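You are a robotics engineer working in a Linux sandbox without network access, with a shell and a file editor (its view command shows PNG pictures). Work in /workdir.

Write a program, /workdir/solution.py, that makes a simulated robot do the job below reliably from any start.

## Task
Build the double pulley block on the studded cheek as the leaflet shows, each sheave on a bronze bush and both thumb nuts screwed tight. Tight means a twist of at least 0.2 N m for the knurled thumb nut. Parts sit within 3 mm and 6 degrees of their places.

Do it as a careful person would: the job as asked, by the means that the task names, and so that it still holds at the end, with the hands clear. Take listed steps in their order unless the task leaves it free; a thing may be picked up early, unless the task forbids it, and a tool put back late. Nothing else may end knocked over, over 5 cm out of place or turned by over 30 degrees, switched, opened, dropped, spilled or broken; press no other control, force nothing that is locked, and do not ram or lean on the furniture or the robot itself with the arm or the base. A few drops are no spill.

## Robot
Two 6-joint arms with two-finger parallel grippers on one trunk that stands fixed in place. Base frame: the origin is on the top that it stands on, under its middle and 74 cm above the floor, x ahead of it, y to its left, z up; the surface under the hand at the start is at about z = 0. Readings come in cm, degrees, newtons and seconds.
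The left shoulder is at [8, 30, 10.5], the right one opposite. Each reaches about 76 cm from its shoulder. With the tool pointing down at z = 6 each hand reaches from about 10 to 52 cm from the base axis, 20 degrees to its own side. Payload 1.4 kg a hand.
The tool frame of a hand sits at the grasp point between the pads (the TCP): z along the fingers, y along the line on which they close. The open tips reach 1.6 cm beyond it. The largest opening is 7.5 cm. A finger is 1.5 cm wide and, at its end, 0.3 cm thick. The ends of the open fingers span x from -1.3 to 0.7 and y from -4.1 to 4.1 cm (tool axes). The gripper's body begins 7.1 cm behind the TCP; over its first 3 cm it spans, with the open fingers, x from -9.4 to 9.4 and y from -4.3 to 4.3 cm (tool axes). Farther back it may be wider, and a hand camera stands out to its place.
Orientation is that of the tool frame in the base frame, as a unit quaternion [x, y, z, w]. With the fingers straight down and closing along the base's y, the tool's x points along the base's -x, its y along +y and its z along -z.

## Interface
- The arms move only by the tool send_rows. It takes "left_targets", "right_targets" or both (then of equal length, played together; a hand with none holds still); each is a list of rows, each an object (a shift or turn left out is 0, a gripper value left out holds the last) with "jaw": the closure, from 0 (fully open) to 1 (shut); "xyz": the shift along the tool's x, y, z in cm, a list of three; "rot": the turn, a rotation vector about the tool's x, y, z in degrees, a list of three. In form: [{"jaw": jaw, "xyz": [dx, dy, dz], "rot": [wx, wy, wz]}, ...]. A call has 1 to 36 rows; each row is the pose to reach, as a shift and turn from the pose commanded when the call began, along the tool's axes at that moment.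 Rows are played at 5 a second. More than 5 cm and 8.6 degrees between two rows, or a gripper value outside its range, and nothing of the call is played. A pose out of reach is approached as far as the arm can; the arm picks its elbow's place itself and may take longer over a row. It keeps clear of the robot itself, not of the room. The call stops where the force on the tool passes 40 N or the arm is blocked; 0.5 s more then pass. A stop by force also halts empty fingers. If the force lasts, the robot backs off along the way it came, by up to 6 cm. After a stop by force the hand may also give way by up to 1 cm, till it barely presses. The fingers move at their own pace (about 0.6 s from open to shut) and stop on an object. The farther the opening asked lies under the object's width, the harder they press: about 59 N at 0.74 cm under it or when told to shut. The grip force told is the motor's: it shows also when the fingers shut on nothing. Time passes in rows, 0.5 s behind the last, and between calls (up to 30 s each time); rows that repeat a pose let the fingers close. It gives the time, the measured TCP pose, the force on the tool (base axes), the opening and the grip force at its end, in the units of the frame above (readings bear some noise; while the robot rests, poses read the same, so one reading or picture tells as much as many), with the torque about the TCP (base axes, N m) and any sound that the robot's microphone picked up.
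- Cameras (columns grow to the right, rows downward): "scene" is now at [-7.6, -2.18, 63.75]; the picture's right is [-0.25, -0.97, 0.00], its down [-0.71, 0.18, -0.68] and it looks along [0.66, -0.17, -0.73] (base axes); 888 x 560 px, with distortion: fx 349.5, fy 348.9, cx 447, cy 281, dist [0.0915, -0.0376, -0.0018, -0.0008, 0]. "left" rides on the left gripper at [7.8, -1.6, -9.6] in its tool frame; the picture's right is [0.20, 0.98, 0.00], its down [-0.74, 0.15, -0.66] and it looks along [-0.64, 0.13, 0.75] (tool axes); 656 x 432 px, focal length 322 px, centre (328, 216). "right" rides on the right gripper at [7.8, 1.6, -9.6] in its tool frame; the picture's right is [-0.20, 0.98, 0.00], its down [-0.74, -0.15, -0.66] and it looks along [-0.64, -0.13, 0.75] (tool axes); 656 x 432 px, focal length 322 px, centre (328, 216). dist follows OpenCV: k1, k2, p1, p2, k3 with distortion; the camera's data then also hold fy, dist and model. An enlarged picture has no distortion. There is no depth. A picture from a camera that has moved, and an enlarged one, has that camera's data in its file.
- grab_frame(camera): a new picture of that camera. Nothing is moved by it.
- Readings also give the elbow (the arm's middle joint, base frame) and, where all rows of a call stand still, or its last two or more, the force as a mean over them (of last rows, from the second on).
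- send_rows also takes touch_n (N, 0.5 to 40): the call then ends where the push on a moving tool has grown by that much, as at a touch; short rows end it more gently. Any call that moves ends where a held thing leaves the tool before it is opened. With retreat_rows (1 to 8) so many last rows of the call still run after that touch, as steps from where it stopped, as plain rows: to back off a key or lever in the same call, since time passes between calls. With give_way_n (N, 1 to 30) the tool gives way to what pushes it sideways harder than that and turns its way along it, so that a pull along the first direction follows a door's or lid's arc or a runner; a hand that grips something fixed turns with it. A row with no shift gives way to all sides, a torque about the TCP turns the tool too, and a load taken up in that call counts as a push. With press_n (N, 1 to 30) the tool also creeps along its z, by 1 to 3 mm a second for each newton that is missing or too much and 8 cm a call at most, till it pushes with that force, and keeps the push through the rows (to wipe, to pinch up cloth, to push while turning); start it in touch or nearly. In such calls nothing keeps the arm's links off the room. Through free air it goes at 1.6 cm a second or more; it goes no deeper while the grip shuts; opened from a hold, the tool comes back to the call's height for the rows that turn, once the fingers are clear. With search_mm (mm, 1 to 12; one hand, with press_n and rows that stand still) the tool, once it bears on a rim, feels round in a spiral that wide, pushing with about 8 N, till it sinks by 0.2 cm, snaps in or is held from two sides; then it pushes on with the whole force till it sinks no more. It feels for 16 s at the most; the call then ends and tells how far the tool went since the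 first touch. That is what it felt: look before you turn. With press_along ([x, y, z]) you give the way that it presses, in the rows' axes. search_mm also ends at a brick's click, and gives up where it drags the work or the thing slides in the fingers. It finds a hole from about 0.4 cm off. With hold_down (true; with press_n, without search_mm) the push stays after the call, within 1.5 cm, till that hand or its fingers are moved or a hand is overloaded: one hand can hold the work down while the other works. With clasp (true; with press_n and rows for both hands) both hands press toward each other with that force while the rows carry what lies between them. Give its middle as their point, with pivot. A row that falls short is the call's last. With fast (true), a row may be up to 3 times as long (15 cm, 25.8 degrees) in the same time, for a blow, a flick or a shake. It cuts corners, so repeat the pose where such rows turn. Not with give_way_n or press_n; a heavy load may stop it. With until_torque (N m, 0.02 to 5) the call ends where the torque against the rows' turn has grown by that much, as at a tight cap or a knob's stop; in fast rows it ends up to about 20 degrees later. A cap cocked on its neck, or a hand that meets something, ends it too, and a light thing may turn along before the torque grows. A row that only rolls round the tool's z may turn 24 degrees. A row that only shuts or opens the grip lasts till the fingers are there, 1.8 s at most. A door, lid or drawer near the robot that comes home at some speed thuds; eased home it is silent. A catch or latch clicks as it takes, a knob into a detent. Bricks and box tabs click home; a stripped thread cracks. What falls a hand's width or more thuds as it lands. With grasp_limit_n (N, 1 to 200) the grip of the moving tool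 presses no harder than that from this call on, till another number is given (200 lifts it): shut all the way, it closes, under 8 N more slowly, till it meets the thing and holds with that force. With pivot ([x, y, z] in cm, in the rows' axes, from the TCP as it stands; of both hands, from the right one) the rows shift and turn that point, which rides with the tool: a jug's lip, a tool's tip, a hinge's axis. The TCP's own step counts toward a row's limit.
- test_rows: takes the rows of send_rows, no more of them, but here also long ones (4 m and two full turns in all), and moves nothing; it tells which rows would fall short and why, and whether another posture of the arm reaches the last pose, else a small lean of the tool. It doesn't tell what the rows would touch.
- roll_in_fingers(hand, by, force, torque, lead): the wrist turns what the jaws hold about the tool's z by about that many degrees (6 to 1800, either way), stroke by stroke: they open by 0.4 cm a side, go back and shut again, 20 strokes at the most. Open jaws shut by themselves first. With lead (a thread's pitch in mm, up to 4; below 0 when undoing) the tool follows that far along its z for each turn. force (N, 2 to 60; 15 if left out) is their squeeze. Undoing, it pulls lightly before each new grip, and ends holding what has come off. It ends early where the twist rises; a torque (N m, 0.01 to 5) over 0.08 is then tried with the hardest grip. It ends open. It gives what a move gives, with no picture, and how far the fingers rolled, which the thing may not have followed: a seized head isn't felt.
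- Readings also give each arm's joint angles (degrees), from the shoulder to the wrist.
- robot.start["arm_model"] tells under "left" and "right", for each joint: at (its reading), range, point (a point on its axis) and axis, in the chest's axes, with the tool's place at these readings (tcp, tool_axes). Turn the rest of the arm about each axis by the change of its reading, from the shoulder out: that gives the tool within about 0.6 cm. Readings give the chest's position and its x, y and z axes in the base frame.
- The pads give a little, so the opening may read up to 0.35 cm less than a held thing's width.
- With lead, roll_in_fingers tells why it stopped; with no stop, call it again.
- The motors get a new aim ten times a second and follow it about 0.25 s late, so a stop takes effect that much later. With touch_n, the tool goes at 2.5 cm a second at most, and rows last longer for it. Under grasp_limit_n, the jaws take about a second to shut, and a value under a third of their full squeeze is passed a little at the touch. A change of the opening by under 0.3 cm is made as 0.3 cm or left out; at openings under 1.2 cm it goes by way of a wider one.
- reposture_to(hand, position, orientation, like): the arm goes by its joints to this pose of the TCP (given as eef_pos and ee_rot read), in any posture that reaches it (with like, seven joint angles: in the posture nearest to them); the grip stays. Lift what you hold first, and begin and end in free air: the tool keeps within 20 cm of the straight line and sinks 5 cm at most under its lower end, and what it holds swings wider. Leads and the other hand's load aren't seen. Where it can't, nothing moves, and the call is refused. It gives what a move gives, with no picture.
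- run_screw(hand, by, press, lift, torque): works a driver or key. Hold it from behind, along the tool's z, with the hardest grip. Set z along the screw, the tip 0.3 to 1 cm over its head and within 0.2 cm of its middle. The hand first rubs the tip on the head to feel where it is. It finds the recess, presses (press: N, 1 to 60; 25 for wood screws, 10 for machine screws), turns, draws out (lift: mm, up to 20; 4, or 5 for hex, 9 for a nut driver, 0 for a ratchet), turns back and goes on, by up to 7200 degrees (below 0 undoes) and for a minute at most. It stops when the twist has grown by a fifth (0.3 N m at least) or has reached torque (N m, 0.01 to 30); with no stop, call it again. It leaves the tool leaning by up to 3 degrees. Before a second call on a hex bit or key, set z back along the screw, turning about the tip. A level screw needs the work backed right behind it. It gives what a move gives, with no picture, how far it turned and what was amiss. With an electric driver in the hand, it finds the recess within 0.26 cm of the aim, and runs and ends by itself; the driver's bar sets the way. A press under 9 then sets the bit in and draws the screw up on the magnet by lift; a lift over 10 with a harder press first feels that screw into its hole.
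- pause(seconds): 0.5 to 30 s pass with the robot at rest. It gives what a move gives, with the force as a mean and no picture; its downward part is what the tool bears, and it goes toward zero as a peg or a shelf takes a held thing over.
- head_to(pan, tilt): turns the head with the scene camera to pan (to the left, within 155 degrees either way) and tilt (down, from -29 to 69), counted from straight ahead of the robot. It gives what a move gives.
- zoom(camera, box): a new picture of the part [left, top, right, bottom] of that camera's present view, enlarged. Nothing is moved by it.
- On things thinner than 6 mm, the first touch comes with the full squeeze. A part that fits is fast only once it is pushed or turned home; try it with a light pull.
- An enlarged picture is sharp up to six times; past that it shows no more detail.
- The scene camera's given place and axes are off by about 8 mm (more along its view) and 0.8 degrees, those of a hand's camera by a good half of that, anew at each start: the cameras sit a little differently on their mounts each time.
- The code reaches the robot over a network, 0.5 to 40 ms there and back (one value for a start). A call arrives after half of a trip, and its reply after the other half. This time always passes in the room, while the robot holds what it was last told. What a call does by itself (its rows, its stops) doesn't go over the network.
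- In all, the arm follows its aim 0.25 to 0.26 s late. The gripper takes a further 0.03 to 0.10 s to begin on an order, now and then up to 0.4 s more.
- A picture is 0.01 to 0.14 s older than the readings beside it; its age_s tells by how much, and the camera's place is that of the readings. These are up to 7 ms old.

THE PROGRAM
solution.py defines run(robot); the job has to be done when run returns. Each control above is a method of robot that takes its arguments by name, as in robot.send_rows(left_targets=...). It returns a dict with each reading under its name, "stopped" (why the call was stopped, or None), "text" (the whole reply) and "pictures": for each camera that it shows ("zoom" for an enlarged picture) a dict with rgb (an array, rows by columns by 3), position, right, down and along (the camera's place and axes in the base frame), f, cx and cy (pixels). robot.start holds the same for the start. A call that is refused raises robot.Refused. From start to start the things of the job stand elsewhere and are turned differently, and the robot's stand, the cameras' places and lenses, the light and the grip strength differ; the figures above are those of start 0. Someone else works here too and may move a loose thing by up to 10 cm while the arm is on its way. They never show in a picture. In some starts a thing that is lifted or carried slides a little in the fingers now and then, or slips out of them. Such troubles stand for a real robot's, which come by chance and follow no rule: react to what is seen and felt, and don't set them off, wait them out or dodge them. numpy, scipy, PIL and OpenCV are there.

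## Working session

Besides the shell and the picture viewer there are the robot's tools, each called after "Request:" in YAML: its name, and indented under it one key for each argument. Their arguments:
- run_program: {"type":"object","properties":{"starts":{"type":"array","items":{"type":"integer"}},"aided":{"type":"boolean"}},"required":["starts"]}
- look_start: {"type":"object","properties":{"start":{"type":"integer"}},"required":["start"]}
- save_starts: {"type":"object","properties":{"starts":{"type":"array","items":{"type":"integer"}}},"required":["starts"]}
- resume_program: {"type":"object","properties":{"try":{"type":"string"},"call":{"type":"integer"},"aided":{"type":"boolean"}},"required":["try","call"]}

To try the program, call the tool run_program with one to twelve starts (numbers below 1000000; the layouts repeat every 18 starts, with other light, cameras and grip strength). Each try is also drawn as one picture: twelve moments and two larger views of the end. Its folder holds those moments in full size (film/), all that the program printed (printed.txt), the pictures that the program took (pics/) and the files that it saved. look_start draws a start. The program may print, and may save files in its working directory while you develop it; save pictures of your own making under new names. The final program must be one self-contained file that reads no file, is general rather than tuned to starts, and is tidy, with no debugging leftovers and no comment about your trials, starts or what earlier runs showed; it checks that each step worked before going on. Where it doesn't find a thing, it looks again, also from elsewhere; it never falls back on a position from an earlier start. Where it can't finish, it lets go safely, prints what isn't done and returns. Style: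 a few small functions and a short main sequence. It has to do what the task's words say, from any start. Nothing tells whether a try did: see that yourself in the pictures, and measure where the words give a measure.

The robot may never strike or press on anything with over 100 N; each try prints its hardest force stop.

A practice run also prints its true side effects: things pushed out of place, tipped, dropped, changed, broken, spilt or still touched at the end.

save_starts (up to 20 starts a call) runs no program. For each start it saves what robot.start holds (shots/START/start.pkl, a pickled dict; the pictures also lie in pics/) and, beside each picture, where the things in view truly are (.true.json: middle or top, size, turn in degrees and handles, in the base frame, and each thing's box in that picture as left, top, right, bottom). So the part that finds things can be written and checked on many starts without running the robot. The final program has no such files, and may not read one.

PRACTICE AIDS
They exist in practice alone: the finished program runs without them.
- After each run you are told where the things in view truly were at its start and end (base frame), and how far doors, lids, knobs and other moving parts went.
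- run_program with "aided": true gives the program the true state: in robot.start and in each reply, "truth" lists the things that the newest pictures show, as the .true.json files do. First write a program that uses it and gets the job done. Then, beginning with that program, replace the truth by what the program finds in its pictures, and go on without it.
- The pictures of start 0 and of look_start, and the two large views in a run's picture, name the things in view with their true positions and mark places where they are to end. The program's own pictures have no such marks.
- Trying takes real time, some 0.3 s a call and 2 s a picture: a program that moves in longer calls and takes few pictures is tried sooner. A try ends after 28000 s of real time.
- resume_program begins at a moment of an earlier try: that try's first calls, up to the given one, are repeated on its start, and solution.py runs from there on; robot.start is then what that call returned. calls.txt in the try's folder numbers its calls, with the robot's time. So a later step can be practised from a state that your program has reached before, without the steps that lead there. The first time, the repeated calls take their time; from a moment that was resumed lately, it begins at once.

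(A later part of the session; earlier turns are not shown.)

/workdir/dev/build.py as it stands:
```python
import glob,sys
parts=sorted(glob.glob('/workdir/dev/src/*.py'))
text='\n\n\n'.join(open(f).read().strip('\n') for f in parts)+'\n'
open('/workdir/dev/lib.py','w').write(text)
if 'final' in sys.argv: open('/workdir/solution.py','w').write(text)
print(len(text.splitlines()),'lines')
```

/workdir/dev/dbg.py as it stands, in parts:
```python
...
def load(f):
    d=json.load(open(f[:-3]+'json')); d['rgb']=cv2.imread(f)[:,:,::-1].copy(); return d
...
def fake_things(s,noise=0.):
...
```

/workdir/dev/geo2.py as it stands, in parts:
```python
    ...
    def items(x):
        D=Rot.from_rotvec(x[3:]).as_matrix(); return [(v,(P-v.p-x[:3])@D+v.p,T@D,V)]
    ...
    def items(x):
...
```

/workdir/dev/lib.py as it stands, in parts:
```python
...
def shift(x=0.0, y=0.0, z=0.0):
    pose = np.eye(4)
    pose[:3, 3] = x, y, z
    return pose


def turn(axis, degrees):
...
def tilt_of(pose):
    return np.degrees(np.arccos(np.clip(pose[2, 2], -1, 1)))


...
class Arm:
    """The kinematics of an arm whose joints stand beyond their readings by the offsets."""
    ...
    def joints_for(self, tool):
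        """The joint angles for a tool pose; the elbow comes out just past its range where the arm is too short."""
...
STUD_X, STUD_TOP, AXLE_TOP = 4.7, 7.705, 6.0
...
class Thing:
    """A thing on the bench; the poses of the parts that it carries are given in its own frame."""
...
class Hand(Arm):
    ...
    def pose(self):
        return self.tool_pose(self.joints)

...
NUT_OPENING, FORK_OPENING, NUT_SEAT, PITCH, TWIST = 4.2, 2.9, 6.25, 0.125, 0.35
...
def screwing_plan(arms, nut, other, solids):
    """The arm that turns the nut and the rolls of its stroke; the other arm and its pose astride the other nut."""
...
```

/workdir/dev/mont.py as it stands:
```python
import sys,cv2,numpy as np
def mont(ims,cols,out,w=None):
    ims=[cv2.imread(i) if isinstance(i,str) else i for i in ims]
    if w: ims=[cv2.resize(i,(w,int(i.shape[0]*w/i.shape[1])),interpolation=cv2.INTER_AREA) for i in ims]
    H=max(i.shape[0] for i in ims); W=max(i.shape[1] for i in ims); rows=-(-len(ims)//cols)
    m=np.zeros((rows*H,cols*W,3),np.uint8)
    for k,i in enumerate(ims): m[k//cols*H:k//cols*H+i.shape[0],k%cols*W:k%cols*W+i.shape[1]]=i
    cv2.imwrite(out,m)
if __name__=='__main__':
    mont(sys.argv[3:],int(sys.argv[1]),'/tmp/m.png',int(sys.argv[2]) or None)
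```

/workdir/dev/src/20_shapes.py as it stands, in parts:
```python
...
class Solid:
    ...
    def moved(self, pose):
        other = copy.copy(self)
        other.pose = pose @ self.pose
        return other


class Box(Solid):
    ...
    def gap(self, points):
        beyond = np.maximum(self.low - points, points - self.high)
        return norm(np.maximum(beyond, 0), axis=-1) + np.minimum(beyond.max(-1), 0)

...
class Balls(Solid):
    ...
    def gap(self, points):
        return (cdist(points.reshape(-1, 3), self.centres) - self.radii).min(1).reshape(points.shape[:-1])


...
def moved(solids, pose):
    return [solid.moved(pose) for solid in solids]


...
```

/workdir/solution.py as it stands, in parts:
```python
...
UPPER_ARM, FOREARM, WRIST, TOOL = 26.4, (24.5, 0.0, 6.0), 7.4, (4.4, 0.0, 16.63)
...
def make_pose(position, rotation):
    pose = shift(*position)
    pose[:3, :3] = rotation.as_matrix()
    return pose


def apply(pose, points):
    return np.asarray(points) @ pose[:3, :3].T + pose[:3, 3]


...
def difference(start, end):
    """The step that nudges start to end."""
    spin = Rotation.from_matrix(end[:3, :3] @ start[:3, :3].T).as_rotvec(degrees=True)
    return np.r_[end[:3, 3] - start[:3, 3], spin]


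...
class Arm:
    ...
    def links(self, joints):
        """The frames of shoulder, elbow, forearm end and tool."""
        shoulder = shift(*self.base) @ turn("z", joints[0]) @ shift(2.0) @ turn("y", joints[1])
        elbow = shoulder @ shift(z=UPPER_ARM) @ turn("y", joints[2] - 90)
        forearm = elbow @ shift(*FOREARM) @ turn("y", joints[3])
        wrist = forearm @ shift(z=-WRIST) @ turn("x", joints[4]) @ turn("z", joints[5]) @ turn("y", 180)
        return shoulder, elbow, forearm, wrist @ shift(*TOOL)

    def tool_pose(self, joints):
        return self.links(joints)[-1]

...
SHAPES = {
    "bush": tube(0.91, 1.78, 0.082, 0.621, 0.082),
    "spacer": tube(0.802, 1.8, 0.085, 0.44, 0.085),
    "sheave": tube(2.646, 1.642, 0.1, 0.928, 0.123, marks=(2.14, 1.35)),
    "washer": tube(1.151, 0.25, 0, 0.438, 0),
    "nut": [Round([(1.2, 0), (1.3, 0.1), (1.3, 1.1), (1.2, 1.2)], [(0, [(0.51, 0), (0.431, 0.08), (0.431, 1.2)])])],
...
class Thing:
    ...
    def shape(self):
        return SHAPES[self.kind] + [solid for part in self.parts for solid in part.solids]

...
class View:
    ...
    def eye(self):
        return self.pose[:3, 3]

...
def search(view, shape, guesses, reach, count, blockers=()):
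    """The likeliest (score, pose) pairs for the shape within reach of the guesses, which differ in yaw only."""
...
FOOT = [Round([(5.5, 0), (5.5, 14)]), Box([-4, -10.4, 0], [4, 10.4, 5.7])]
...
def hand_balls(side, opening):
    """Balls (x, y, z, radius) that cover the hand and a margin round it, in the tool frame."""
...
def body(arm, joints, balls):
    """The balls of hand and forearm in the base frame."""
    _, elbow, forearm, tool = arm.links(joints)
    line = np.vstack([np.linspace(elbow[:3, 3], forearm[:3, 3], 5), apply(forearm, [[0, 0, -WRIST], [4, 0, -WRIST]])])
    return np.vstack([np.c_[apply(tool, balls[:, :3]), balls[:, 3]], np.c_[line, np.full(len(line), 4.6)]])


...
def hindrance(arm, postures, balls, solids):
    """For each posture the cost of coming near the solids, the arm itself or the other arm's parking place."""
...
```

```bash
cd /workdir && export PYTHONPATH=dev:$PYTHONPATH OMP_NUM_THREADS=1 && python3 dev/build.py && cat > dev/t58.py <<'EOF'
from dbg import *
import lib
def scene(s,x,y,yaw):
    th=[t for t in fake_things(s) if t.kind in('pole','leaflet','stand','rack','cheek')]
    blk=[t for t in th if t.kind=='cheek'][0]; blk.pose=shift(x,y)@turn('z',yaw)
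    blk.parts=[Thing(k,shift(st*STUD_X,0,z)) for k,st,z in lib.STACK]
    return th,blk
if __name__=='__main__':
  for s,x,y,yaw in ((9,17.7,-9.45,11),(9,18.1,-9.4,3),(9,17.7,-9.45,7)):
    th,blk=scene(s,x,y,yaw); solids=[q for t in th for q in t.solids]
    for off in (-2,0,2):
        arms=[Arm('left'),Arm('right')]
        for a in arms: a.offsets[3]=off
        blk.parts[-1].pose[2,3]=NUT_SEAT
        h,rolls,hl,F=screwing_plan(arms,blk.pose@shift(STUD_X,0,NUT_SEAT),blk.pose@blk.parts[-1].pose,solids)
        print(s,yaw,off,h.side,rolls[0],rolls[-1],hl.side,'lean %.0f'%(180-tilt_of(F)),F[:3,3].round(1),hl.joints_for(shift(z=3)@F).round(),hl.joints_for(F).round())
EOF
python3 dev/t58.py; ls runs/046_start1035/pics | tail -5
```

```text
1665 lines
9 11 -2 left 100 30 right lean 55 [ 13.  -10.4   7.9] [118.  -4. 139. -22. -51.  62.] [118.   1. 143. -31. -51.  62.]
9 11 0 left 100 -100 right lean 60 [ 12.9 -10.4   7.8] [120.   1. 140. -22. -55.  56.] [120.   6. 143. -30. -55.  56.]
9 11 2 left 100 -100 right lean 60 [ 12.9 -10.4   7.8] [120.   1. 140. -22. -55.  56.] [120.   6. 143. -30. -55.  56.]
9 3 -2 left 100 50 right lean 55 [13.3 -9.7  7.9] [114.   3. 133. -19. -50.  56.] [114.   8. 136. -26. -50.  56.]
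9 3 0 left 100 30 right lean 55 [13.3 -9.7  7.9] [114.   3. 133. -19. -50.  56.] [114.   8. 136. -26. -50.  56.]
9 3 2 left 100 -70 right lean 55 [13.3 -9.7  7.9] [114.   3. 133. -19. -50.  56.] [114.   8. 136. -26. -50.  56.]
9 7 -2 left 100 40 right lean 55 [ 12.9 -10.    7.9] [117.   0. 136. -20. -50.  58.] [117.   5. 139. -28. -50.  58.]
9 7 0 left 100 -100 right lean 60 [ 12.9 -10.    7.8] [118.   5. 136. -19. -54.  52.] [118.  10. 139. -27. -54.  52.]
9 7 2 left 100 -100 right lean 60 [ 12.9 -10.    7.8] [118.   5. 136. -19. -54.  52.] [118.  10. 139. -27. -54.  52.]
918_zoom.png
919_zoom.json
919_zoom.png
920_zoom.json
920_zoom.png
```

```bash
cd /workdir && cat > dev/sol_q.py <<'EOF'
def run(robot):
    s = robot.start
    print(s['text'][:2500])
EOF
cp dev/sol_q.py solution.py
```

```text
(no output)
```

Request:
resume_program:
  try: "046_start1035"
  call: 730

```text
start 1035: the program ran to its end; ended at 1140 s after 0 calls; force stops 0; side effects: none; picture: runs/047_start1035/film.png
truly, at the start (base frame, cm): studded cheek middle [34.3, -42.4, 3.9], turned -81.0 degrees; hook plate middle [56.2, -47.0, 2.2], turned -45.0 degrees; top cheek middle [60.0, -39.3, 2.2], turned -41.0 degrees; bronze bush middle [22.4, -1.5, 0.9], turned 148.0 degrees; rope sheave middle [29.6, -27.1, 0.8], turned -72.0 degrees; steel spacer middle [37.3, -12.4, 0.9], turned 139.0 degrees; steel spacer middle [46.4, -6.9, 0.9], turned -71.0 degrees; bronze bush middle [32.7, -7.5, 0.9], turned 177.0 degrees; rope sheave middle [11.3, 4.5, 0.8], turned -46.0 degrees; steel spacer middle [20.7, -18.9, 0.9], turned 86.0 degrees; steel spacer middle [32.0, -2.1, 0.9], turned 131.0 degrees; thick washer middle [46.6, -15.3, 0.9], turned -42.0 degrees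; thick washer middle [49.1, -18.7, 2.3], turned -45.0 degrees; knurled thumb nut middle [72.5, -30.7, 0.6], turned 103.0 degrees; knurled thumb nut middle [45.7, -24.7, 0.6], turned 170.0 degrees; pulley leaflet middle [58.7, -1.1, 13.3], turned -46.0 degrees
truly, at the end (base frame, cm): studded cheek middle [17.7, -9.4, 3.9], turned 11.0 degrees; hook plate middle [21.1, -8.8, 3.0], turned 11.0 degrees; top cheek middle [17.7, -9.5, 5.6], turned 11.0 degrees; thick washer middle [22.3, -8.6, 6.1], turned 38.0 degrees; knurled thumb nut middle [13.1, -10.3, 6.8], turned 135.0 degrees; knurled thumb nut middle [22.3, -8.6, 7.6], turned -153.0 degrees; pulley leaflet middle [58.7, -1.1, 13.3], turned -46.0 degrees
time: 1139.8
left_eef_pos: [13.45, 43.58, 14.97]
left_ee_rot: [-0.503, 0.854, 0.074, 0.113]
left_ft_force: [0.4, 0.6, 1.9]
left_moment: [-0.02, -0.05, 0.01]
left_opening: 4.07
left_grasp_force: 0.0
left_joint angles: [-60.5, -30.0, 0.0, 120.1, 74.4, 90.8, 0.3]
left_elbow: [0.5, 20.31, 33.4]
right_eef_pos: [17.62, -13.62, 13.32]
right_ee_rot: [0.886, -0.128, 0.446, 0.011]
right_ft_force: [-0.1, 0.2, 1.7]
right_moment: [0.04, 0.03, -0.07]
right_opening: 4.2
right_grasp_force: 0.1
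right_joint angles: [101.5, -4.1, 0.0, 132.0, 77.6, 138.2, -50.5]
right_elbow: [6.0, -29.91, 36.79]
right hand out of reach, approached as far as the arm can: row 9 (row 9: the arm would meet the robot's body; short by 0.7 cm and 3.0 degrees)
right joints allow a turn about the tool's z of: [0.0, -60.0]
chest position: [-0.02, -0.01, 10.49]
chest axes: [[1.0, 0.0, 0.0], [0.0, 1.0, 0.0], [0.0, 0.0, 1.0]]
head pan, tilt: [-35.5, 54.0]
```

```bash
cd /workdir && cp dev/final_v2.py solution.py && export PYTHONPATH=dev:$PYTHONPATH OMP_NUM_THREADS=1 && grep -n '"pole"' -B1 -A2 dev/src/20_shapes.py; cat > /tmp/a.py <<'EOF'
from t58 import *
a=Arm('right'); P=make_pose([17.62,-13.62,13.32],Rotation.from_quat([0.886,-0.128,0.446,0.011])); j=a.joints_for(P); print(j)
th,blk=scene(9,17.7,-9.45,11)
for jj in (j,np.array([118,-4,139,-22,-51,62.]),np.array([120,1,140,-22,-55,56.]),np.array([114,3,133,-19,-50,56.]),np.array([114,8,136,-26,-50,56.])):
    print(jj,[l[:3,3].round(1) for l in a.links(jj)], apply(a.links(jj)[2],[0,0,-WRIST]).round(1))
    balls=hand_balls('right',4.2); b=body(a,jj,balls)
    for name,S in (('pole',th[0].solids if th[0].kind=='pole' else [q for t in th if t.kind=='pole' for q in t.solids]),('foot',moved(FOOT,shift(*a.base[:2])))):
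        for s in S:
            g=s.gap(apply(inv(s.pose),b[:,:3]))-b[:,3]; i=g.argmin(); print('  ',name,'%.1f'%g[i],i,len(balls),b[i].round(1), balls[i] if i<len(balls) else '')
    hands=apply(inv(a.links(jj)[0]),b[:len(balls),:3]); d=norm(np.minimum(hands,[np.inf,np.inf,0]),axis=1)-balls[:,3]; print('   upper',d.min().round(1),balls[d.argmin()])
EOF
python3 /tmp/a.py
```

```text
155-                Box([-200, 20, 0], [200, 60, 9]), Box([-200, 24, 0], [200, 60, 100])],
156:    "pole": [Round([(radius, 0), (radius, height)]) for radius, height in ((5.3, 1.2), (3.6, 6), (2.4, 70))],
157-}
158-PLATES = ("cheek", "hook plate", "top cheek")
[101.49  -4.07 131.96 -12.35 -48.14  50.5 ]
[101.49  -4.07 131.96 -12.35 -48.14  50.5 ] [array([  5.6, -28. ,  10.5]), array([  6. , -29.9,  36.8]), array([ 1.4, -7.3, 26.5]), array([ 17.6, -13.6,  13.3])] [  2.  -10.4  19.8]
   pole 9.3 184 212 [ 7.3 -7.5 11.1  1.8] [-9.  -3.3 -7.6  1.8]
   pole 6.7 184 212 [ 7.3 -7.5 11.1  1.8] [-9.  -3.3 -7.6  1.8]
   pole 0.0 218 212 [ 1.3 -6.9 18.1  4.6] 
   foot 7.6 175 212 [ 10.1 -17.   13.5   0.5] [-3.42  5.01 -5.6   0.51]
   foot 4.2 139 212 [  7.3 -15.7   8.3   0.5] [-9.4   4.9  -4.8   0.46]
   upper 11.5 [-5.41  5.01 -5.6   0.51]
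[118.  -4. 139. -22. -51.  62.] [array([  5.1, -28.2,  10.5]), array([  5.9, -29.9,  36.8]), array([ -4.2, -10.8,  23.8]), array([ 13. , -10.4,  10.9])] [ -2.8 -13.4  16.9]
   pole 5.0 138 212 [ 2.9 -7.4  6.   0.5] [-9.4  -4.9  -4.8   0.46]
   pole 3.6 162 212 [ 2.2 -7.4  6.4  0.5] [-9.4  -5.01 -5.6   0.51]
   pole 4.1 218 212 [ -4.6 -10.1  15.4   4.6] 
   foot 6.9 163 212 [  4.1 -17.2   6.5   0.5] [-9.4   5.01 -5.6   0.51]
   foot 2.0 163 212 [  4.1 -17.2   6.5   0.5] [-9.4   5.01 -5.6   0.51]
   upper 11.0 [-7.41  5.01 -5.6   0.51]
[120.   1. 140. -22. -55.  56.] [array([  5. , -28.3,  10.5]), array([  4.8, -27.9,  36.9]), array([ -5.3, -10.5,  21.6]), array([ 12.8, -10.3,  10.6])] [ -3.5 -13.6  15.2]
   pole 4.1 138 212 [ 3.1 -7.3  4.9  0.5] [-9.4  -4.9  -4.8   0.46]
   pole 3.6 162 212 [ 2.4 -7.3  5.3  0.5] [-9.4  -5.01 -5.6   0.51]
   pole 4.7 216 212 [ -5.3 -10.5  21.6   4.6] 
   foot 7.0 163 212 [  4.4 -17.1   5.3   0.5] [-9.4   5.01 -5.6   0.51]
   foot 2.0 163 212 [  4.4 -17.1   5.3   0.5] [-9.4   5.01 -5.6   0.51]
   upper 11.1 [-4.75  3.3  -7.6   1.8 ]
[114.   3. 133. -19. -50.  56.] [array([  5.2, -28.2,  10.5]), array([  4.6, -26.9,  36.9]), array([-4.1, -7.4, 23.4]), array([13.4, -9.6, 10.9])] [ -2.7 -10.5  16.8]
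   pole 4.4 138 212 [ 3.9 -5.2  6.   0.5] [-9.4  -4.9  -4.8   0.46]
   pole 2.0 162 212 [ 3.2 -5.1  6.4  0.5] [-9.4  -5.01 -5.6   0.51]
   pole 1.3 218 212 [-4.1 -7.2 15.   4.6] 
   foot 9.0 167 212 [  4.9 -15.1   8.    0.5] [-7.41  5.01 -5.6   0.51]
   foot 4.0 163 212 [  3.7 -15.1   6.4   0.5] [-9.4   5.01 -5.6   0.51]
   upper 12.7 [-5.41  5.01 -5.6   0.51]
[114.   8. 136. -26. -50.  56.] [array([  5.2, -28.2,  10.5]), array([  3.7, -24.8,  36.6]), array([-4.1, -7.2, 20.3]), array([13.4, -9.6,  8. ])] [ -2.7 -10.4  13.8]
   pole 1.7 138 212 [ 3.9 -5.3  2.9  0.5] [-9.4  -4.9  -4.8   0.46]
   pole 1.8 184 212 [ 1.9 -7.   4.9  1.8] [-9.  -3.3 -7.6  1.8]
   pole 1.3 218 212 [-4.2 -7.2 11.9  4.6] 
   foot 8.9 167 212 [  4.9 -15.1   5.1   0.5] [-7.41  5.01 -5.6   0.51]
   foot 3.9 163 212 [  3.8 -15.2   3.5   0.5] [-9.4   5.01 -5.6   0.51]
   upper 13.0 [-0.5  3.3 -7.6  1.8]
```

View /workdir/runs/047_start1035/film.png

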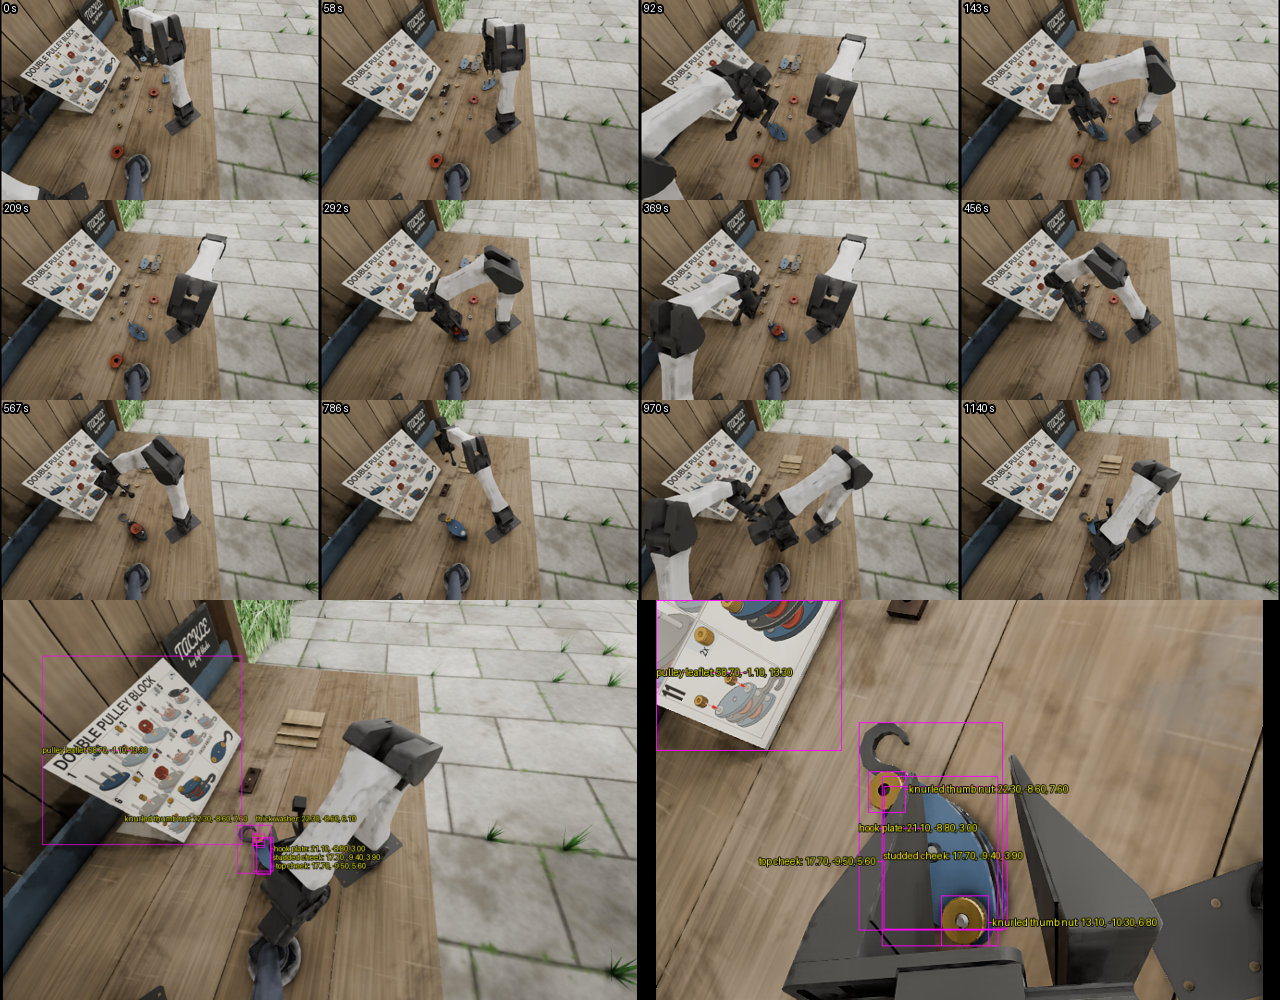

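```bash
cd /workdir && cat > dev/sol_q.py <<'EOF'
import sys; sys.path.insert(0,'/workdir/dev')
from harness import *
def run(robot):
    s=robot.start; rng=np.random.default_rng(0); out=[]
    pole=SHAPES['pole']
    for side,sg in (('right',1),('left',-1)):
        a=Arm(side); start=make_pose(s[side+'_eef_pos'],Rotation.from_quat(s[side+'_ee_rot'])); j0=a.joints_for(start); balls=hand_balls(side,4.2); n=0
        if side=='right':
            J=np.linspace(j0,[20,-10,120,-20,0,0],26)[1:]
            rows=[difference(np.eye(4),inv(start)@a.tool_pose(j)).tolist() for j in J]
            r=robot.send_rows(right_targets=[{'xyz':x[:3],'rot':x[3:]} for x in rows]); start=make_pose(r[side+'_eef_pos'],Rotation.from_quat(r[side+'_ee_rot'])); j0=a.joints_for(start); print(j0)
        while n<(140 if side=='right' else 40):
            j=np.array([0,rng.uniform(-15,35),rng.uniform(90,150),rng.uniform(-70,-8),rng.uniform(-65,65),rng.uniform(-110,110)])
            sw=np.arange(40,125,1.0)*sg; B=np.array([body(a,j+[x,0,0,0,0,0],balls) for x in sw])
            g=np.min([p.gap(B[...,:3].reshape(-1,3)).reshape(B.shape[:2])-B[...,3] for p in pole],axis=0).min(1)
            if g[0]<5 or g.min()>-1.5 or not hindrance(a,[j+[sw[0],0,0,0,0,0]],balls,[])[0]<1: continue
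            first=np.argmax(g<4.5); S=sw[first:first+26]
            if side=='right' and B[first,:,2].min()<3: continue
            J=list(np.linspace(j0,j+[S[0],0,0,0,0,0],10)[1:])+[j+[x,0,0,0,0,0] for x in S]
            rows=[difference(np.eye(4),inv(start)@a.tool_pose(q)).tolist() for q in J]
            try: t=robot.test_rows(**{side+'_targets':[{'xyz':x[:3],'rot':x[3:]} for x in rows]})['text']
            except Exception as e: t='REF '+str(e)
            out.append((side,J,t)); n+=1
    pickle.dump(out,open('probe.pkl','wb')); print(out[0][2][:600])
EOF
cp dev/sol_q.py solution.py
```

```text
(no output)
```

Request:
resume_program:
  try: "046_start1035"
  call: 730

```text
start 1035: the program ran to its end; ended at 1169 s after 181 calls; force stops 0; side effects: none; picture: runs/048_start1035/film.png
truly, at the start (base frame, cm): studded cheek middle [34.3, -42.4, 3.9], turned -81.0 degrees; hook plate middle [56.2, -47.0, 2.2], turned -45.0 degrees; top cheek middle [60.0, -39.3, 2.2], turned -41.0 degrees; bronze bush middle [22.4, -1.5, 0.9], turned 148.0 degrees; rope sheave middle [29.6, -27.1, 0.8], turned -72.0 degrees; steel spacer middle [37.3, -12.4, 0.9], turned 139.0 degrees; steel spacer middle [46.4, -6.9, 0.9], turned -71.0 degrees; bronze bush middle [32.7, -7.5, 0.9], turned 177.0 degrees; rope sheave middle [11.3, 4.5, 0.8], turned -46.0 degrees; steel spacer middle [20.7, -18.9, 0.9], turned 86.0 degrees; steel spacer middle [32.0, -2.1, 0.9], turned 131.0 degrees; thick washer middle [46.6, -15.3, 0.9], turned -42.0 degrees; thick washer middle [49.1, -18.7, 2.3], turned -45.0 degrees; knurled thumb nut middle [72.5, -30.7, 0.6], turned 103.0 degrees; knurled thumb nut middle [45.7, -24.7, 0.6], turned 170.0 degrees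; pulley leaflet middle [58.7, -1.1, 13.3], turned -46.0 degrees
truly, at the end (base frame, cm): studded cheek middle [17.7, -9.4, 3.9], turned 11.0 degrees; hook plate middle [21.1, -8.8, 3.0], turned 11.0 degrees; top cheek middle [17.7, -9.5, 5.6], turned 11.0 degrees; rope sheave middle [17.7, -9.4, 4.2], turned -70.0 degrees; rope sheave middle [17.7, -9.5, 1.6], turned -93.0 degrees; thick washer middle [22.3, -8.6, 6.1], turned 38.0 degrees; knurled thumb nut middle [13.1, -10.3, 6.8], turned 135.0 degrees; knurled thumb nut middle [22.3, -8.6, 7.6], turned -153.0 degrees; pulley leaflet middle [58.7, -1.1, 13.3], turned -46.0 degrees
[ 20.9   -9.94 120.12 -19.75  -1.09   0.3 ]
right hand would fall short: row 32, 33, 34, 35 (row 32: the arm would meet the robot's body; short by 0.8 cm and 1.0 degrees; no clear posture reaches the last pose from here; it does with the tool turned by [0.0, -9.0, -12.0] degrees about the base axes)
```

```bash
cd /workdir && cp dev/final_v2.py solution.py && export PYTHONPATH=dev:$PYTHONPATH OMP_NUM_THREADS=1 && cat > /tmp/b.py <<'EOF'
from dbg import *
import re
out=pickle.load(open('runs/048_start1035/probe.pkl','rb')); R={}
for side,J,t in out:
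    m=re.search(r'row (\d+): ([^;]*);',t)
    a=Arm(side); balls=hand_balls(side,4.2)
    if not m: R.setdefault('none '+t[:40],[]).append(0); continue
    k=int(m.group(1))-1; j=J[max(k-1,0)]; b=body(a,j,balls); g=np.min([p.gap(b[:,:3])-b[:,3] for p in SHAPES['pole']],axis=0); i=g.argmin()
    R.setdefault((side,m.group(2),'early' if k<9 else '', 'hand' if i<len(balls) else 'arm%d'%(i-len(balls))),[]).append(round(g[i],1))
    if g[i]>0.8 and k>=9: print(side,j.round(),g[i].round(1),b[i].round(1),balls[i] if i<len(balls) else '')
for k,v in R.items(): print(k,sorted(map(float,v)))
EOF
python3 /tmp/b.py; sed -n 1,45p dev/src/20_shapes.py; grep -n "class Flimsy" -A8 dev/src/20_shapes.py
```

```text
right [  82.   -1.  124.  -30.  -39. -102.] 1.5 [ 5.5 -1.1  8.5  1.7] [ 7.8  1.6 -9.6  1.7]
right [  61.    1.  135.  -52.   35. -106.] 1.5 [ 5.1 -1.   4.2  0.1] [ 0.57 -2.3   1.6   0.08]
left [-72.  -1. 123. -20. -33. -45.] 1.8 [ 1.4  4.4 15.8  0.5] [-9.4  -4.9  -4.8   0.46]
left [-72. -13. 102. -34. -30. -37.] 1.1 [ 3.9 -1.  32.4  0.5] [-9.4  -5.01 -5.6   0.51]
('right', "the arm would meet the robot's body", '', 'arm4') [-5.6, -5.6, -5.5, -5.1, -4.7, -4.1, -4.0, -3.8, -2.7, -2.7, -1.3, 0.6]
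none every row is in reach [0.0, 0.0, 0.0, 0.0, 0.0, 0.0, 0.0, 0.0, 0.0, 0.0, 0.0, 0.0, 0.0, 0.0, 0.0, 0.0, 0.0, 0.0, 0.0, 0.0, 0.0, 0.0, 0.0, 0.0, 0.0, 0.0, 0.0, 0.0, 0.0, 0.0, 0.0, 0.0, 0.0, 0.0, 0.0, 0.0, 0.0, 0.0, 0.0, 0.0, 0.0, 0.0, 0.0, 0.0, 0.0, 0.0, 0.0, 0.0]
('right', "the arm would meet the robot's body", '', 'arm3') [-5.2, -5.1, -4.7, -4.2, -4.1, -3.4, -2.5]
('right', "the arm would meet the robot's body", '', 'hand') [-4.0, -3.9, -3.6, -3.4, -3.3, -3.3, -3.2, -3.2, -3.0, -3.0, -2.8, -2.8, -2.7, -2.7, -2.7, -2.5, -2.5, -2.5, -2.4, -2.3, -2.3, -2.2, -2.2, -2.1, -1.8, -1.7, -1.7, -1.6, -1.6, -1.5, -1.4, -1.4, -1.3, -1.3, -1.2, -1.1, -1.0, -0.9, -0.4, -0.1, 0.2, 1.5, 1.5]
('right', "the arm would meet the robot's body", '', 'arm6') [-6.0, -6.0, -6.0, -5.2, -5.1, -4.9, -4.9, -4.7, -4.5, -4.2, -4.1, -4.1, -4.1, -4.0, -3.8, -2.7, -2.3, -2.2]
('right', 'joint 4 at its end (1 is at the shoulder)', '', 'arm6') [-3.8]
('right', "the arm would meet the robot's body", '', 'arm5') [-6.3, -6.0, -5.8, -5.2, -5.0, -4.4, -4.2, -4.0, -3.8, -2.6]
('right', 'the arm would meet the other arm', '', 'arm4') [-2.8, -2.5, -0.4, 0.2]
('right', 'the arm would meet the other arm', '', 'arm3') [-0.4, 0.1, 0.6]
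('left', 'joint 6 at its end (1 is at the shoulder)', 'early', 'arm2') [17.5, 22.4]
('left', 'joint 4 at its end (1 is at the shoulder)', 'early', 'hand') [10.4, 11.6]
('left', 'the arm would meet the other arm', 'early', 'arm3') [11.4]
('left', 'joint 6 at its end (1 is at the shoulder)', 'early', 'hand') [11.6, 11.9]
('left', "the arm would meet the robot's body", '', 'arm3') [-5.6, -5.1, -4.9]
('left', "the arm would meet the robot's body", '', 'arm6') [-6.2, -4.8, 0.3]
('left', "the arm would meet the robot's body", '', 'hand') [-3.3, -3.2, -3.1, -2.8, -2.6, -2.4, -2.4, -2.2, -1.3, -1.0, 0.7, 0.8]
('left', 'joint 4 at its end (1 is at the shoulder)', '', 'arm5') [-0.8]
('left', 'joint 6 at its end (1 is at the shoulder)', '', 'arm3') [0.7]
('left', 'joint 6 at its end (1 is at the shoulder)', '', 'hand') [1.8]
('left', 'joint 6 at its end (1 is at the shoulder)', 'early', 'arm5') [11.4]
('left', 'joint 4 at its end (1 is at the shoulder)', 'early', 'arm2') [21.4]
('left', 'the arm would meet the other arm', 'early', 'arm2') [11.4]
('left', "the arm would meet the robot's body", '', 'arm5') [-6.8]
('left', 'joint 4 at its end (1 is at the shoulder)', 'early', 'arm4') [11.4]
('left', 'joint 4 at its end (1 is at the shoulder)', '', 'hand') [1.1]
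# ---------------------------------------------------------------- shapes

class Solid:
    """A body within the box low..high of its own frame; gap() is below zero inside it.

    The arms always keep the margin from it, and that much more room where they can.
    """

    pose, drawn, margin, room = np.eye(4), True, 0.0, 1.5

    def moved(self, pose):
        other = copy.copy(self)
        other.pose = pose @ self.pose
        return other


class Box(Solid):
    def __init__(self, low, high, drawn=False):
        self.low, self.high, self.drawn = np.array(low, float), np.array(high, float), drawn

    def gap(self, points):
        beyond = np.maximum(self.low - points, points - self.high)
        return norm(np.maximum(beyond, 0), axis=-1) + np.minimum(beyond.max(-1), 0)

    def lines(self, eye):
        corners = np.array(list(itertools.product(*zip(self.low, self.high))))
        return [np.linspace(a, b, 16)[1:-1] for a, b in itertools.combinations(corners, 2) if (a != b).sum() == 1]


class Flimsy(Box):
    """A box that a touch may knock over."""

    margin, room = 0.3, 4.7


class Balls(Solid):
    """A body made of balls (x, y, z, radius)."""

    drawn = False

    def __init__(self, balls):
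        self.centres, self.radii = balls[:, :3], balls[:, 3]
        self.low, self.high = (self.centres - balls[:, 3:]).min(0), (self.centres + balls[:, 3:]).max(0)

    def gap(self, points):
30:class Flimsy(Box):
31-    """A box that a touch may knock over."""
32-
33-    margin, room = 0.3, 4.7
34-
35-
36-class Balls(Solid):
37-    """A body made of balls (x, y, z, radius)."""
38-
```

```bash
cd /workdir && cat > dev/sol_q.py <<'EOF'
import sys; sys.path.insert(0,'/workdir/dev')
from harness import *
def run(robot):
    s=robot.start; rng=np.random.default_rng(0); out=[]; side='right'
    a=Arm(side); start=make_pose(s[side+'_eef_pos'],Rotation.from_quat(s[side+'_ee_rot'])); j0=a.joints_for(start)
    r=robot.pause(seconds=0.5)
    dirs=[np.eye(6)[i]*sg for i in range(6) for sg in (1,-1)]+[rng.normal(0,0.6,6) for _ in range(100)]
    for d in dirs:
        J=[j0+d*k for k in range(0,24)]
        rows=[difference(np.eye(4),inv(start)@a.tool_pose(q)).tolist() for q in J]
        try: t=robot.test_rows(**{side+'_targets':[{'xyz':x[:3],'rot':x[3:]} for x in rows]})['text']
        except Exception as e: t='REF '+str(e)
        out.append((side,J,t))
    pickle.dump(out,open('probe.pkl','wb'))
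EOF
cp dev/sol_q.py solution.py
```

```text
(no output)
```

Request:
resume_program:
  try: "046_start1035"
  call: 730

```text
start 1035: the program ran to its end; ended at 1146 s after 113 calls; force stops 0; side effects: none; picture: runs/049_start1035/film.png
truly, at the start (base frame, cm): studded cheek middle [34.3, -42.4, 3.9], turned -81.0 degrees; hook plate middle [56.2, -47.0, 2.2], turned -45.0 degrees; top cheek middle [60.0, -39.3, 2.2], turned -41.0 degrees; bronze bush middle [22.4, -1.5, 0.9], turned 148.0 degrees; rope sheave middle [29.6, -27.1, 0.8], turned -72.0 degrees; steel spacer middle [37.3, -12.4, 0.9], turned 139.0 degrees; steel spacer middle [46.4, -6.9, 0.9], turned -71.0 degrees; bronze bush middle [32.7, -7.5, 0.9], turned 177.0 degrees; rope sheave middle [11.3, 4.5, 0.8], turned -46.0 degrees; steel spacer middle [20.7, -18.9, 0.9], turned 86.0 degrees; steel spacer middle [32.0, -2.1, 0.9], turned 131.0 degrees; thick washer middle [46.6, -15.3, 0.9], turned -42.0 degrees; thick washer middle [49.1, -18.7, 2.3], turned -45.0 degrees; knurled thumb nut middle [72.5, -30.7, 0.6], turned 103.0 degrees; knurled thumb nut middle [45.7, -24.7, 0.6], turned 170.0 degrees; pulley leaflet middle [58.7, -1.1, 13.3], turned -46.0 degrees
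truly, at the end (base frame, cm): studded cheek middle [17.7, -9.4, 3.9], turned 11.0 degrees; hook plate middle [21.1, -8.8, 3.0], turned 11.0 degrees; top cheek middle [17.7, -9.5, 5.6], turned 11.0 degrees; thick washer middle [22.3, -8.6, 6.1], turned 38.0 degrees; knurled thumb nut middle [13.1, -10.3, 6.8], turned 135.0 degrees; knurled thumb nut middle [22.3, -8.6, 7.6], turned -153.0 degrees; pulley leaflet middle [58.7, -1.1, 13.3], turned -46.0 degrees
```

```bash
cd /workdir && cp dev/final_v2.py solution.py && export PYTHONPATH=dev:$PYTHONPATH OMP_NUM_THREADS=1 && cat > /tmp/c.py <<'EOF'
from dbg import *
import re
out=pickle.load(open('runs/049_start1035/probe.pkl','rb')); a=Arm('right'); balls=hand_balls('right',4.2)
for n,(side,J,t) in enumerate(out[:50]):
    m=re.search(r'row (\d+): ([^;]*);',t)
    if not m:
        if n<12: print(n,(J[1]-J[0]).round(1),t[:30])
        continue
    k=int(m.group(1))-1; j=J[k]; b=body(a,j,balls); g=np.min([p.gap(b[:,:3])-b[:,3] for p in SHAPES['pole']],axis=0)
    f=np.min([p.gap(apply(inv(p.pose),b[:,:3]))-b[:,3] for p in moved(FOOT,shift(6,-30))],axis=0)
    if n<12 or 'body' in m.group(2): print(n,(J[1]-J[0]).round(1),k,m.group(2)[-14:],j.round(),'pole arm %.1f hand %.1f foot %.1f'%(g[len(balls):].min(),g[:len(balls)].min(),f.min()))
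EOF
python3 /tmp/c.py
```

```text
0 [1. 0. 0. 0. 0. 0.] 1 e robot's body [102.  -4. 132. -12. -48.  50.] pole arm 0.1 hand 4.6 foot 4.3
1 [-1.  0.  0.  0.  0.  0.] every row is in reach
2 [0. 1. 0. 0. 0. 0.] 2 e robot's body [101.  -2. 132. -12. -48.  50.] pole arm -0.2 hand 4.2 foot 4.0
3 [ 0. -1.  0.  0.  0.  0.] every row is in reach
4 [0. 0. 1. 0. 0. 0.] 15 e robot's body [101.  -4. 147. -12. -48.  50.] pole arm 3.9 hand 9.6 foot -0.8
5 [ 0.  0. -1.  0.  0.  0.] 1 e robot's body [101.  -4. 131. -12. -48.  50.] pole arm -0.3 hand 4.2 foot 4.8
6 [0. 0. 0. 1. 0. 0.] 12  the shoulder) [101.  -4. 132.  -0. -48.  50.] pole arm 0.4 hand 5.8 foot 4.5
7 [ 0.  0.  0. -1.  0.  0.] 2 e robot's body [101.  -4. 132. -14. -48.  50.] pole arm -0.3 hand 4.3 foot 4.6
8 [0. 0. 0. 0. 1. 0.] every row is in reach
9 [ 0.  0.  0.  0. -1.  0.] every row is in reach
10 [0. 0. 0. 0. 0. 1.] every row is in reach
11 [ 0.  0.  0.  0.  0. -1.] every row is in reach
13 [ 0.8  0.6 -0.4 -0.8 -0.4  0. ] 1 e robot's body [102.  -3. 132. -13. -49.  51.] pole arm -0.3 hand 4.3 foot 4.6
15 [ 0.2  0.6 -0.1  0.8 -0.4  0.2] 2 e robot's body [102.  -3. 132. -11. -49.  51.] pole arm 0.1 hand 4.5 foot 4.0
16 [ 0.5  0.1 -0.4 -0.6 -0.3  0.1] 1 e robot's body [102.  -4. 132. -13. -48.  51.] pole arm -0.2 hand 4.3 foot 4.6
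19 [ 0.8  0.5  0.2 -0.2  0.9  1.2] 1 e robot's body [102.  -4. 132. -13. -47.  52.] pole arm 0.0 hand 4.5 foot 4.0
20 [ 1.1  0.8  0.2 -0.7 -0.   0.4] 1 e robot's body [103.  -3. 132. -13. -48.  51.] pole arm -0.1 hand 4.4 foot 4.1
22 [-0.3 -0.7  1.  -0.3  0.2 -0.2] 15 e robot's body [ 98. -15. 148. -17. -45.  48.] pole arm 6.0 hand 10.4 foot -0.9
23 [ 1.   0.8  0.4 -1.3  0.   0.4] 1 e robot's body [102.  -3. 132. -14. -48.  51.] pole arm -0.1 hand 4.4 foot 4.2
24 [ 0.6 -0.4  1.1 -0.8 -0.4  0.6] 14 e robot's body [110.  -9. 147. -23. -54.  58.] pole arm 5.0 hand 7.7 foot -0.8
25 [ 0.   1.2  0.1 -0.4 -0.2 -0.7] 2 e robot's body [102.  -2. 132. -13. -49.  49.] pole arm -0.3 hand 4.1 foot 4.1
27 [-0.2  0.9 -0.3 -0.4  0.1  0.6] 1 e robot's body [101.  -3. 132. -13. -48.  51.] pole arm -0.2 hand 4.3 foot 4.3
28 [ 0.1 -0.4 -0.8 -0.8  0.3  0.6] 1 e robot's body [102.  -4. 131. -13. -48.  51.] pole arm -0.3 hand 4.3 foot 4.8
31 [ 0.4 -0.5  0.9  0.4  0.5  0.7] 15 e robot's body [108. -11. 145.  -6. -41.  61.] pole arm 5.1 hand 10.4 foot -0.8
32 [ 0.5  0.5  0.  -0.9 -0.1 -0.5] 1 e robot's body [102.  -4. 132. -13. -48.  50.] pole arm -0.1 hand 4.4 foot 4.3
34 [ 0.2  0.8 -0.   0.6  0.8  0.7] 1 e robot's body [102.  -3. 132. -12. -47.  51.] pole arm 0.0 hand 4.5 foot 3.9
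36 [ 0.2 -0.2 -1.1 -0.1 -0.5  0.6] 1 e robot's body [102.  -4. 131. -12. -49.  51.] pole arm -0.3 hand 4.2 foot 4.9
37 [-0.2  0.1 -0.5 -0.3 -0.  -0.9] 2 e robot's body [101.  -4. 131. -13. -48.  49.] pole arm -0.4 hand 4.2 foot 5.0
38 [ 0.2 -0.1 -0.7 -1.4  0.3 -0.2] 1 e robot's body [102.  -4. 131. -14. -48.  50.] pole arm -0.4 hand 4.2 foot 4.9
39 [-0.3 -0.1  1.1 -0.   0.1 -0.9] 11 e robot's body [ 98.  -6. 144. -13. -48.  41.] pole arm 3.5 hand 8.6 foot -0.7
40 [1.  0.6 0.6 0.  0.5 0.2] 1 e robot's body [102.  -4. 133. -12. -48.  51.] pole arm 0.2 hand 4.7 foot 3.8
41 [ 0.4 -0.1 -0.9  0.6 -1.2 -0.1] 1 e robot's body [102.  -4. 131. -12. -49.  50.] pole arm -0.1 hand 4.4 foot 4.8
43 [-0.3  0.8  0.2 -0.3 -1.2 -0.8] 2 e robot's body [101.  -2. 132. -13. -50.  49.] pole arm -0.1 hand 4.3 foot 4.2
45 [-0.3  0.4 -0.4 -0.4 -1.   0.4] 1 e robot's body [101.  -4. 132. -13. -49.  51.] pole arm -0.2 hand 4.3 foot 4.5
46 [ 0.5 -0.3  0.1 -0.8 -0.3  0.8] 2 e robot's body [102.  -5. 132. -14. -49.  52.] pole arm -0.0 hand 4.5 foot 4.5
47 [ 0.1  1.4 -0.5  0.3 -0.1  0.3] 2 e robot's body [102.  -1. 131. -12. -48.  51.] pole arm -0.5 hand 3.9 foot 4.2
```

```bash
cd /workdir && export PYTHONPATH=dev:$PYTHONPATH OMP_NUM_THREADS=1 && cat > /tmp/d.py <<'EOF'
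from dbg import *
import re
out=pickle.load(open('runs/048_start1035/probe.pkl','rb')); out2=pickle.load(open('runs/049_start1035/probe.pkl','rb'))
stops=[];free=[]
for tag,o in (('A',out),('B',out2)):
  for side,J,t in o:
    m=re.search(r'row (\d+): ([^;]*);',t); a=Arm(side); balls=hand_balls(side,4.2)
    if not m:
        free.append(np.array([body(a,j,balls) for j in J[9::2]])); continue
    k=int(m.group(1))-1
    if 'body' in m.group(2) and (k>=9 if tag=='A' else k<5): stops.append((tag,body(a,J[max(k-1,0)],balls)))
def gap(b,x0,lean,r):
    p=apply(inv(shift(x0)@turn('y',-lean)),b[...,:3]); return norm(p[...,:2],axis=-1)-r-b[...,3]
for lean in range(0,25,3):
  for x0 in (-1,0,1):
    g=np.array([gap(b,x0,lean,2.4).min() for t,b in stops if t=='A']); f=np.array([gap(b,x0,lean,2.4).min() for b in free]); h=np.array([gap(b,x0,lean,2.4).min() for t,b in stops if t=='B'])
    print(lean,x0,'stops',np.percentile(g,[0,10,50,90,100]).round(1),'stuck',np.percentile(h,[0,50,100]).round(1),'free min',f.min().round(1))
EOF
python3 /tmp/d.py; sed -n 46,100p dev/src/20_shapes.py; grep -n 'pole' dev/src/*.py; for s in 0 1 9 14; do python3 - <<EOF
import pickle
s=pickle.load(open('shots/$s/start.pkl','rb')); print(s['pictures']['scene']['position'],s['head pan, tilt'])
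EOF
done
```

```text
0 -1 stops [-6.1 -5.1 -2.5 -0.2  3.7] stuck [-0.2  0.3  0.3] free min -6.5
0 0 stops [-6.8 -5.5 -3.1 -1.   2.7] stuck [-0.5  0.   0.1] free min -6.6
0 1 stops [-6.6 -5.7 -3.4 -1.3  1.7] stuck [-0.7 -0.1  0. ] free min -6.6
3 -1 stops [-5.  -4.2 -2.1  0.3  3.9] stuck [0.3 0.6 0.7] free min -6.0
3 0 stops [-5.9 -4.9 -2.7 -0.5  2.9] stuck [-0.2  0.3  0.3] free min -6.8
3 1 stops [-6.5 -5.3 -3.  -1.1  1.9] stuck [-0.5  0.   0.1] free min -6.9
6 -1 stops [-4.  -3.  -1.4  1.   4.1] stuck [0.8 1.1 1.1] free min -4.5
6 0 stops [-4.7 -3.8 -2.   0.1  3.1] stuck [0.3 0.6 0.6] free min -5.5
6 1 stops [-5.6 -4.5 -2.7 -0.7  2.1] stuck [-0.2  0.2  0.3] free min -6.5
9 -1 stops [-2.9 -1.9 -0.8  1.7  4.3] stuck [1.3 1.6 1.6] free min -3.1
9 0 stops [-3.8 -2.8 -1.5  0.7  3.3] stuck [0.7 1.  1.1] free min -4.1
9 1 stops [-4.5 -3.7 -2.  -0.   2.3] stuck [0.3 0.6 0.6] free min -5.0
12 -1 stops [-1.7 -0.9  0.1  2.2  4.9] stuck [1.9 2.2 2.2] free min -1.8
12 0 stops [-2.6 -1.7 -0.8  1.4  3.9] stuck [1.2 1.6 1.6] free min -2.6
12 1 stops [-3.5 -2.6 -1.4  0.4  2.9] stuck [0.7 1.  1. ] free min -3.6
15 -1 stops [-0.7  0.1  1.1  2.8  5.2] stuck [2.5 2.8 2.9] free min -1.1
15 0 stops [-1.4 -0.7  0.2  1.9  4.3] stuck [1.8 2.1 2.1] free min -1.2
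15 1 stops [-2.3 -1.5 -0.6  1.   3.3] stuck [1.2 1.5 1.5] free min -2.2
18 -1 stops [-0.7  1.   2.   3.5  5.6] stuck [3.1 3.4 3.6] free min -0.6
18 0 stops [-0.8  0.2  1.1  2.6  4.6] stuck [2.4 2.7 2.8] free min -0.9
18 1 stops [-1.1 -0.6  0.3  1.7  3.7] stuck [1.7 2.1 2.1] free min -1.1
21 -1 stops [-0.5  1.9  2.8  4.2  5.9] stuck [3.7 4.1 4.3] free min -0.5
21 0 stops [-0.7  1.1  2.   3.3  5. ] stuck [3.  3.4 3.6] free min -0.6
21 1 stops [-0.9  0.2  1.1  2.4  4.1] stuck [2.3 2.7 2.8] free min -0.7
24 -1 stops [-0.3  2.5  3.7  5.2  7.2] stuck [4.4 4.7 5.1] free min 0.4
24 0 stops [-0.6  1.7  2.8  4.4  6.3] stuck [3.7 4.  4.3] free min -0.2
24 1 stops [-0.7  0.9  2.   3.5  5.4] stuck [3.  3.3 3.5] free min -0.6
        return (cdist(points.reshape(-1, 3), self.centres) - self.radii).min(1).reshape(points.shape[:-1])


class Round(Solid):
    """An upright round or oval body. Profiles list (radius, height); bores list (x, profile)."""

    def __init__(self, profile, bores=(), marks=(), oval=False, x=0.0):
        self.profile, self.marks, self.oval, self.pose = np.array(profile, float), list(marks), oval, shift(x)
        self.bores = [(at, np.array(bore, float)) for at, bore in bores]
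        self.radius = self.profile[:, 0].max()
        self.low = np.array([-self.radius, -self.radius * self.width(0), self.profile[0, 1]])
        self.high = np.array([self.radius, self.radius * self.width(0), self.profile[-1, 1]])

    def width(self, x):
        return 0.46 * (1 - 0.172 * np.minimum((x / self.radius) ** 2, 1)) if self.oval else 1.0

    def gap(self, points):
        x, y, z = np.moveaxis(points, -1, 0)
        radius = np.interp(z, *self.profile.T[::-1])
        side = np.hypot(x, y) * (1 - radius / (np.hypot(x, y / self.width(x)) + 1e-9))
        for at, bore in self.bores:
            side = np.maximum(side, np.interp(z, *bore.T[::-1]) - np.hypot(x - at, y))
        end = np.maximum(self.low[2] - z, z - self.high[2])
        return np.hypot(np.maximum(side, 0), np.maximum(end, 0)) + np.minimum(np.maximum(side, end), 0)

    def lines(self, eye):
        lines = [circle(radius, z) for radius, z in list(self.profile) + self.marks]
        for line in lines:
            line[:, 1] *= self.width(line[:, 0])
        lines += [circle(radius, z) + [at, 0, 0] for at, bore in self.bores for radius, z in bore]
        if not self.oval:
            length = self.high[2] - self.low[2]
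            inset = min(length / 4, 0.2)
            heights = np.linspace(self.low[2] + inset, self.high[2] - inset, max(int(5 * length) - 1, 3))
            half = np.arccos(min(self.radius / np.hypot(eye[0], eye[1]), 1))
            for angle in np.arctan2(eye[1], eye[0]) + [-half, half]:
                lines.append(np.array([[self.radius * np.cos(angle), self.radius * np.sin(angle), z] for z in heights]))
        return lines


class Finger(Solid):
    """A finger in the tool frame, with its pad at y = offset."""

    HEIGHTS = [-6.3, -4.8, -4.0, -3.0, -2.5, -2.0, -1.5, -1.0, -0.7, 0.0, 0.7, 1.35, 1.6]
    BACKS = [-9.4, -9.4, -6.6, -4.07, -3.72, -3.37, -3.01, -2.65, -2.45, -1.98, -1.4, -0.81, -0.58]
    THICKS = [3.0, 2.8, 2.6, 1.7, 1.273, 1.05, 0.828, 0.693, 0.612, 0.498, 0.37, 0.247, 0.2]
    FRONT = 0.57

    def __init__(self, offset):
        self.pose = shift(y=offset) @ np.diag([1, np.copysign(1, offset), 1, 1])
        self.low, self.high = np.array([-9.4, 0, -6.3]), np.array([self.FRONT, 3.0, 1.6])

    def gap(self, points):
        x, y, z = np.moveaxis(points, -1, 0)
        back, thick = np.interp(z, self.HEIGHTS, self.BACKS), np.interp(z, self.HEIGHTS, self.THICKS)
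dev/src/20_shapes.py:156:    "pole": [Round([(radius, 0), (radius, height)]) for radius, height in ((5.3, 1.2), (3.6, 6), (2.4, 70))],
dev/src/60_survey.py:7:        self.robot, self.things = robot, [Thing("pole", np.eye(4))]
dev/src/60_survey.py:42:            if thing is not seen and thing.kind not in ("pole", "cheek"):
dev/src/60_survey.py:449:            found = sort_out(bench, finds + earlier, bench.all("pole", "leaflet") + fixtures, wanted)
[-7.6  -2.18 63.75] [-14.5, 47.0]
[-8.91 -1.36 61.98] [-10.9, 59.8]
[-10.51  -4.35  61.77] [-38.4, 61.4]
[-8.96 -3.98 62.94] [-29.5, 52.6]
```

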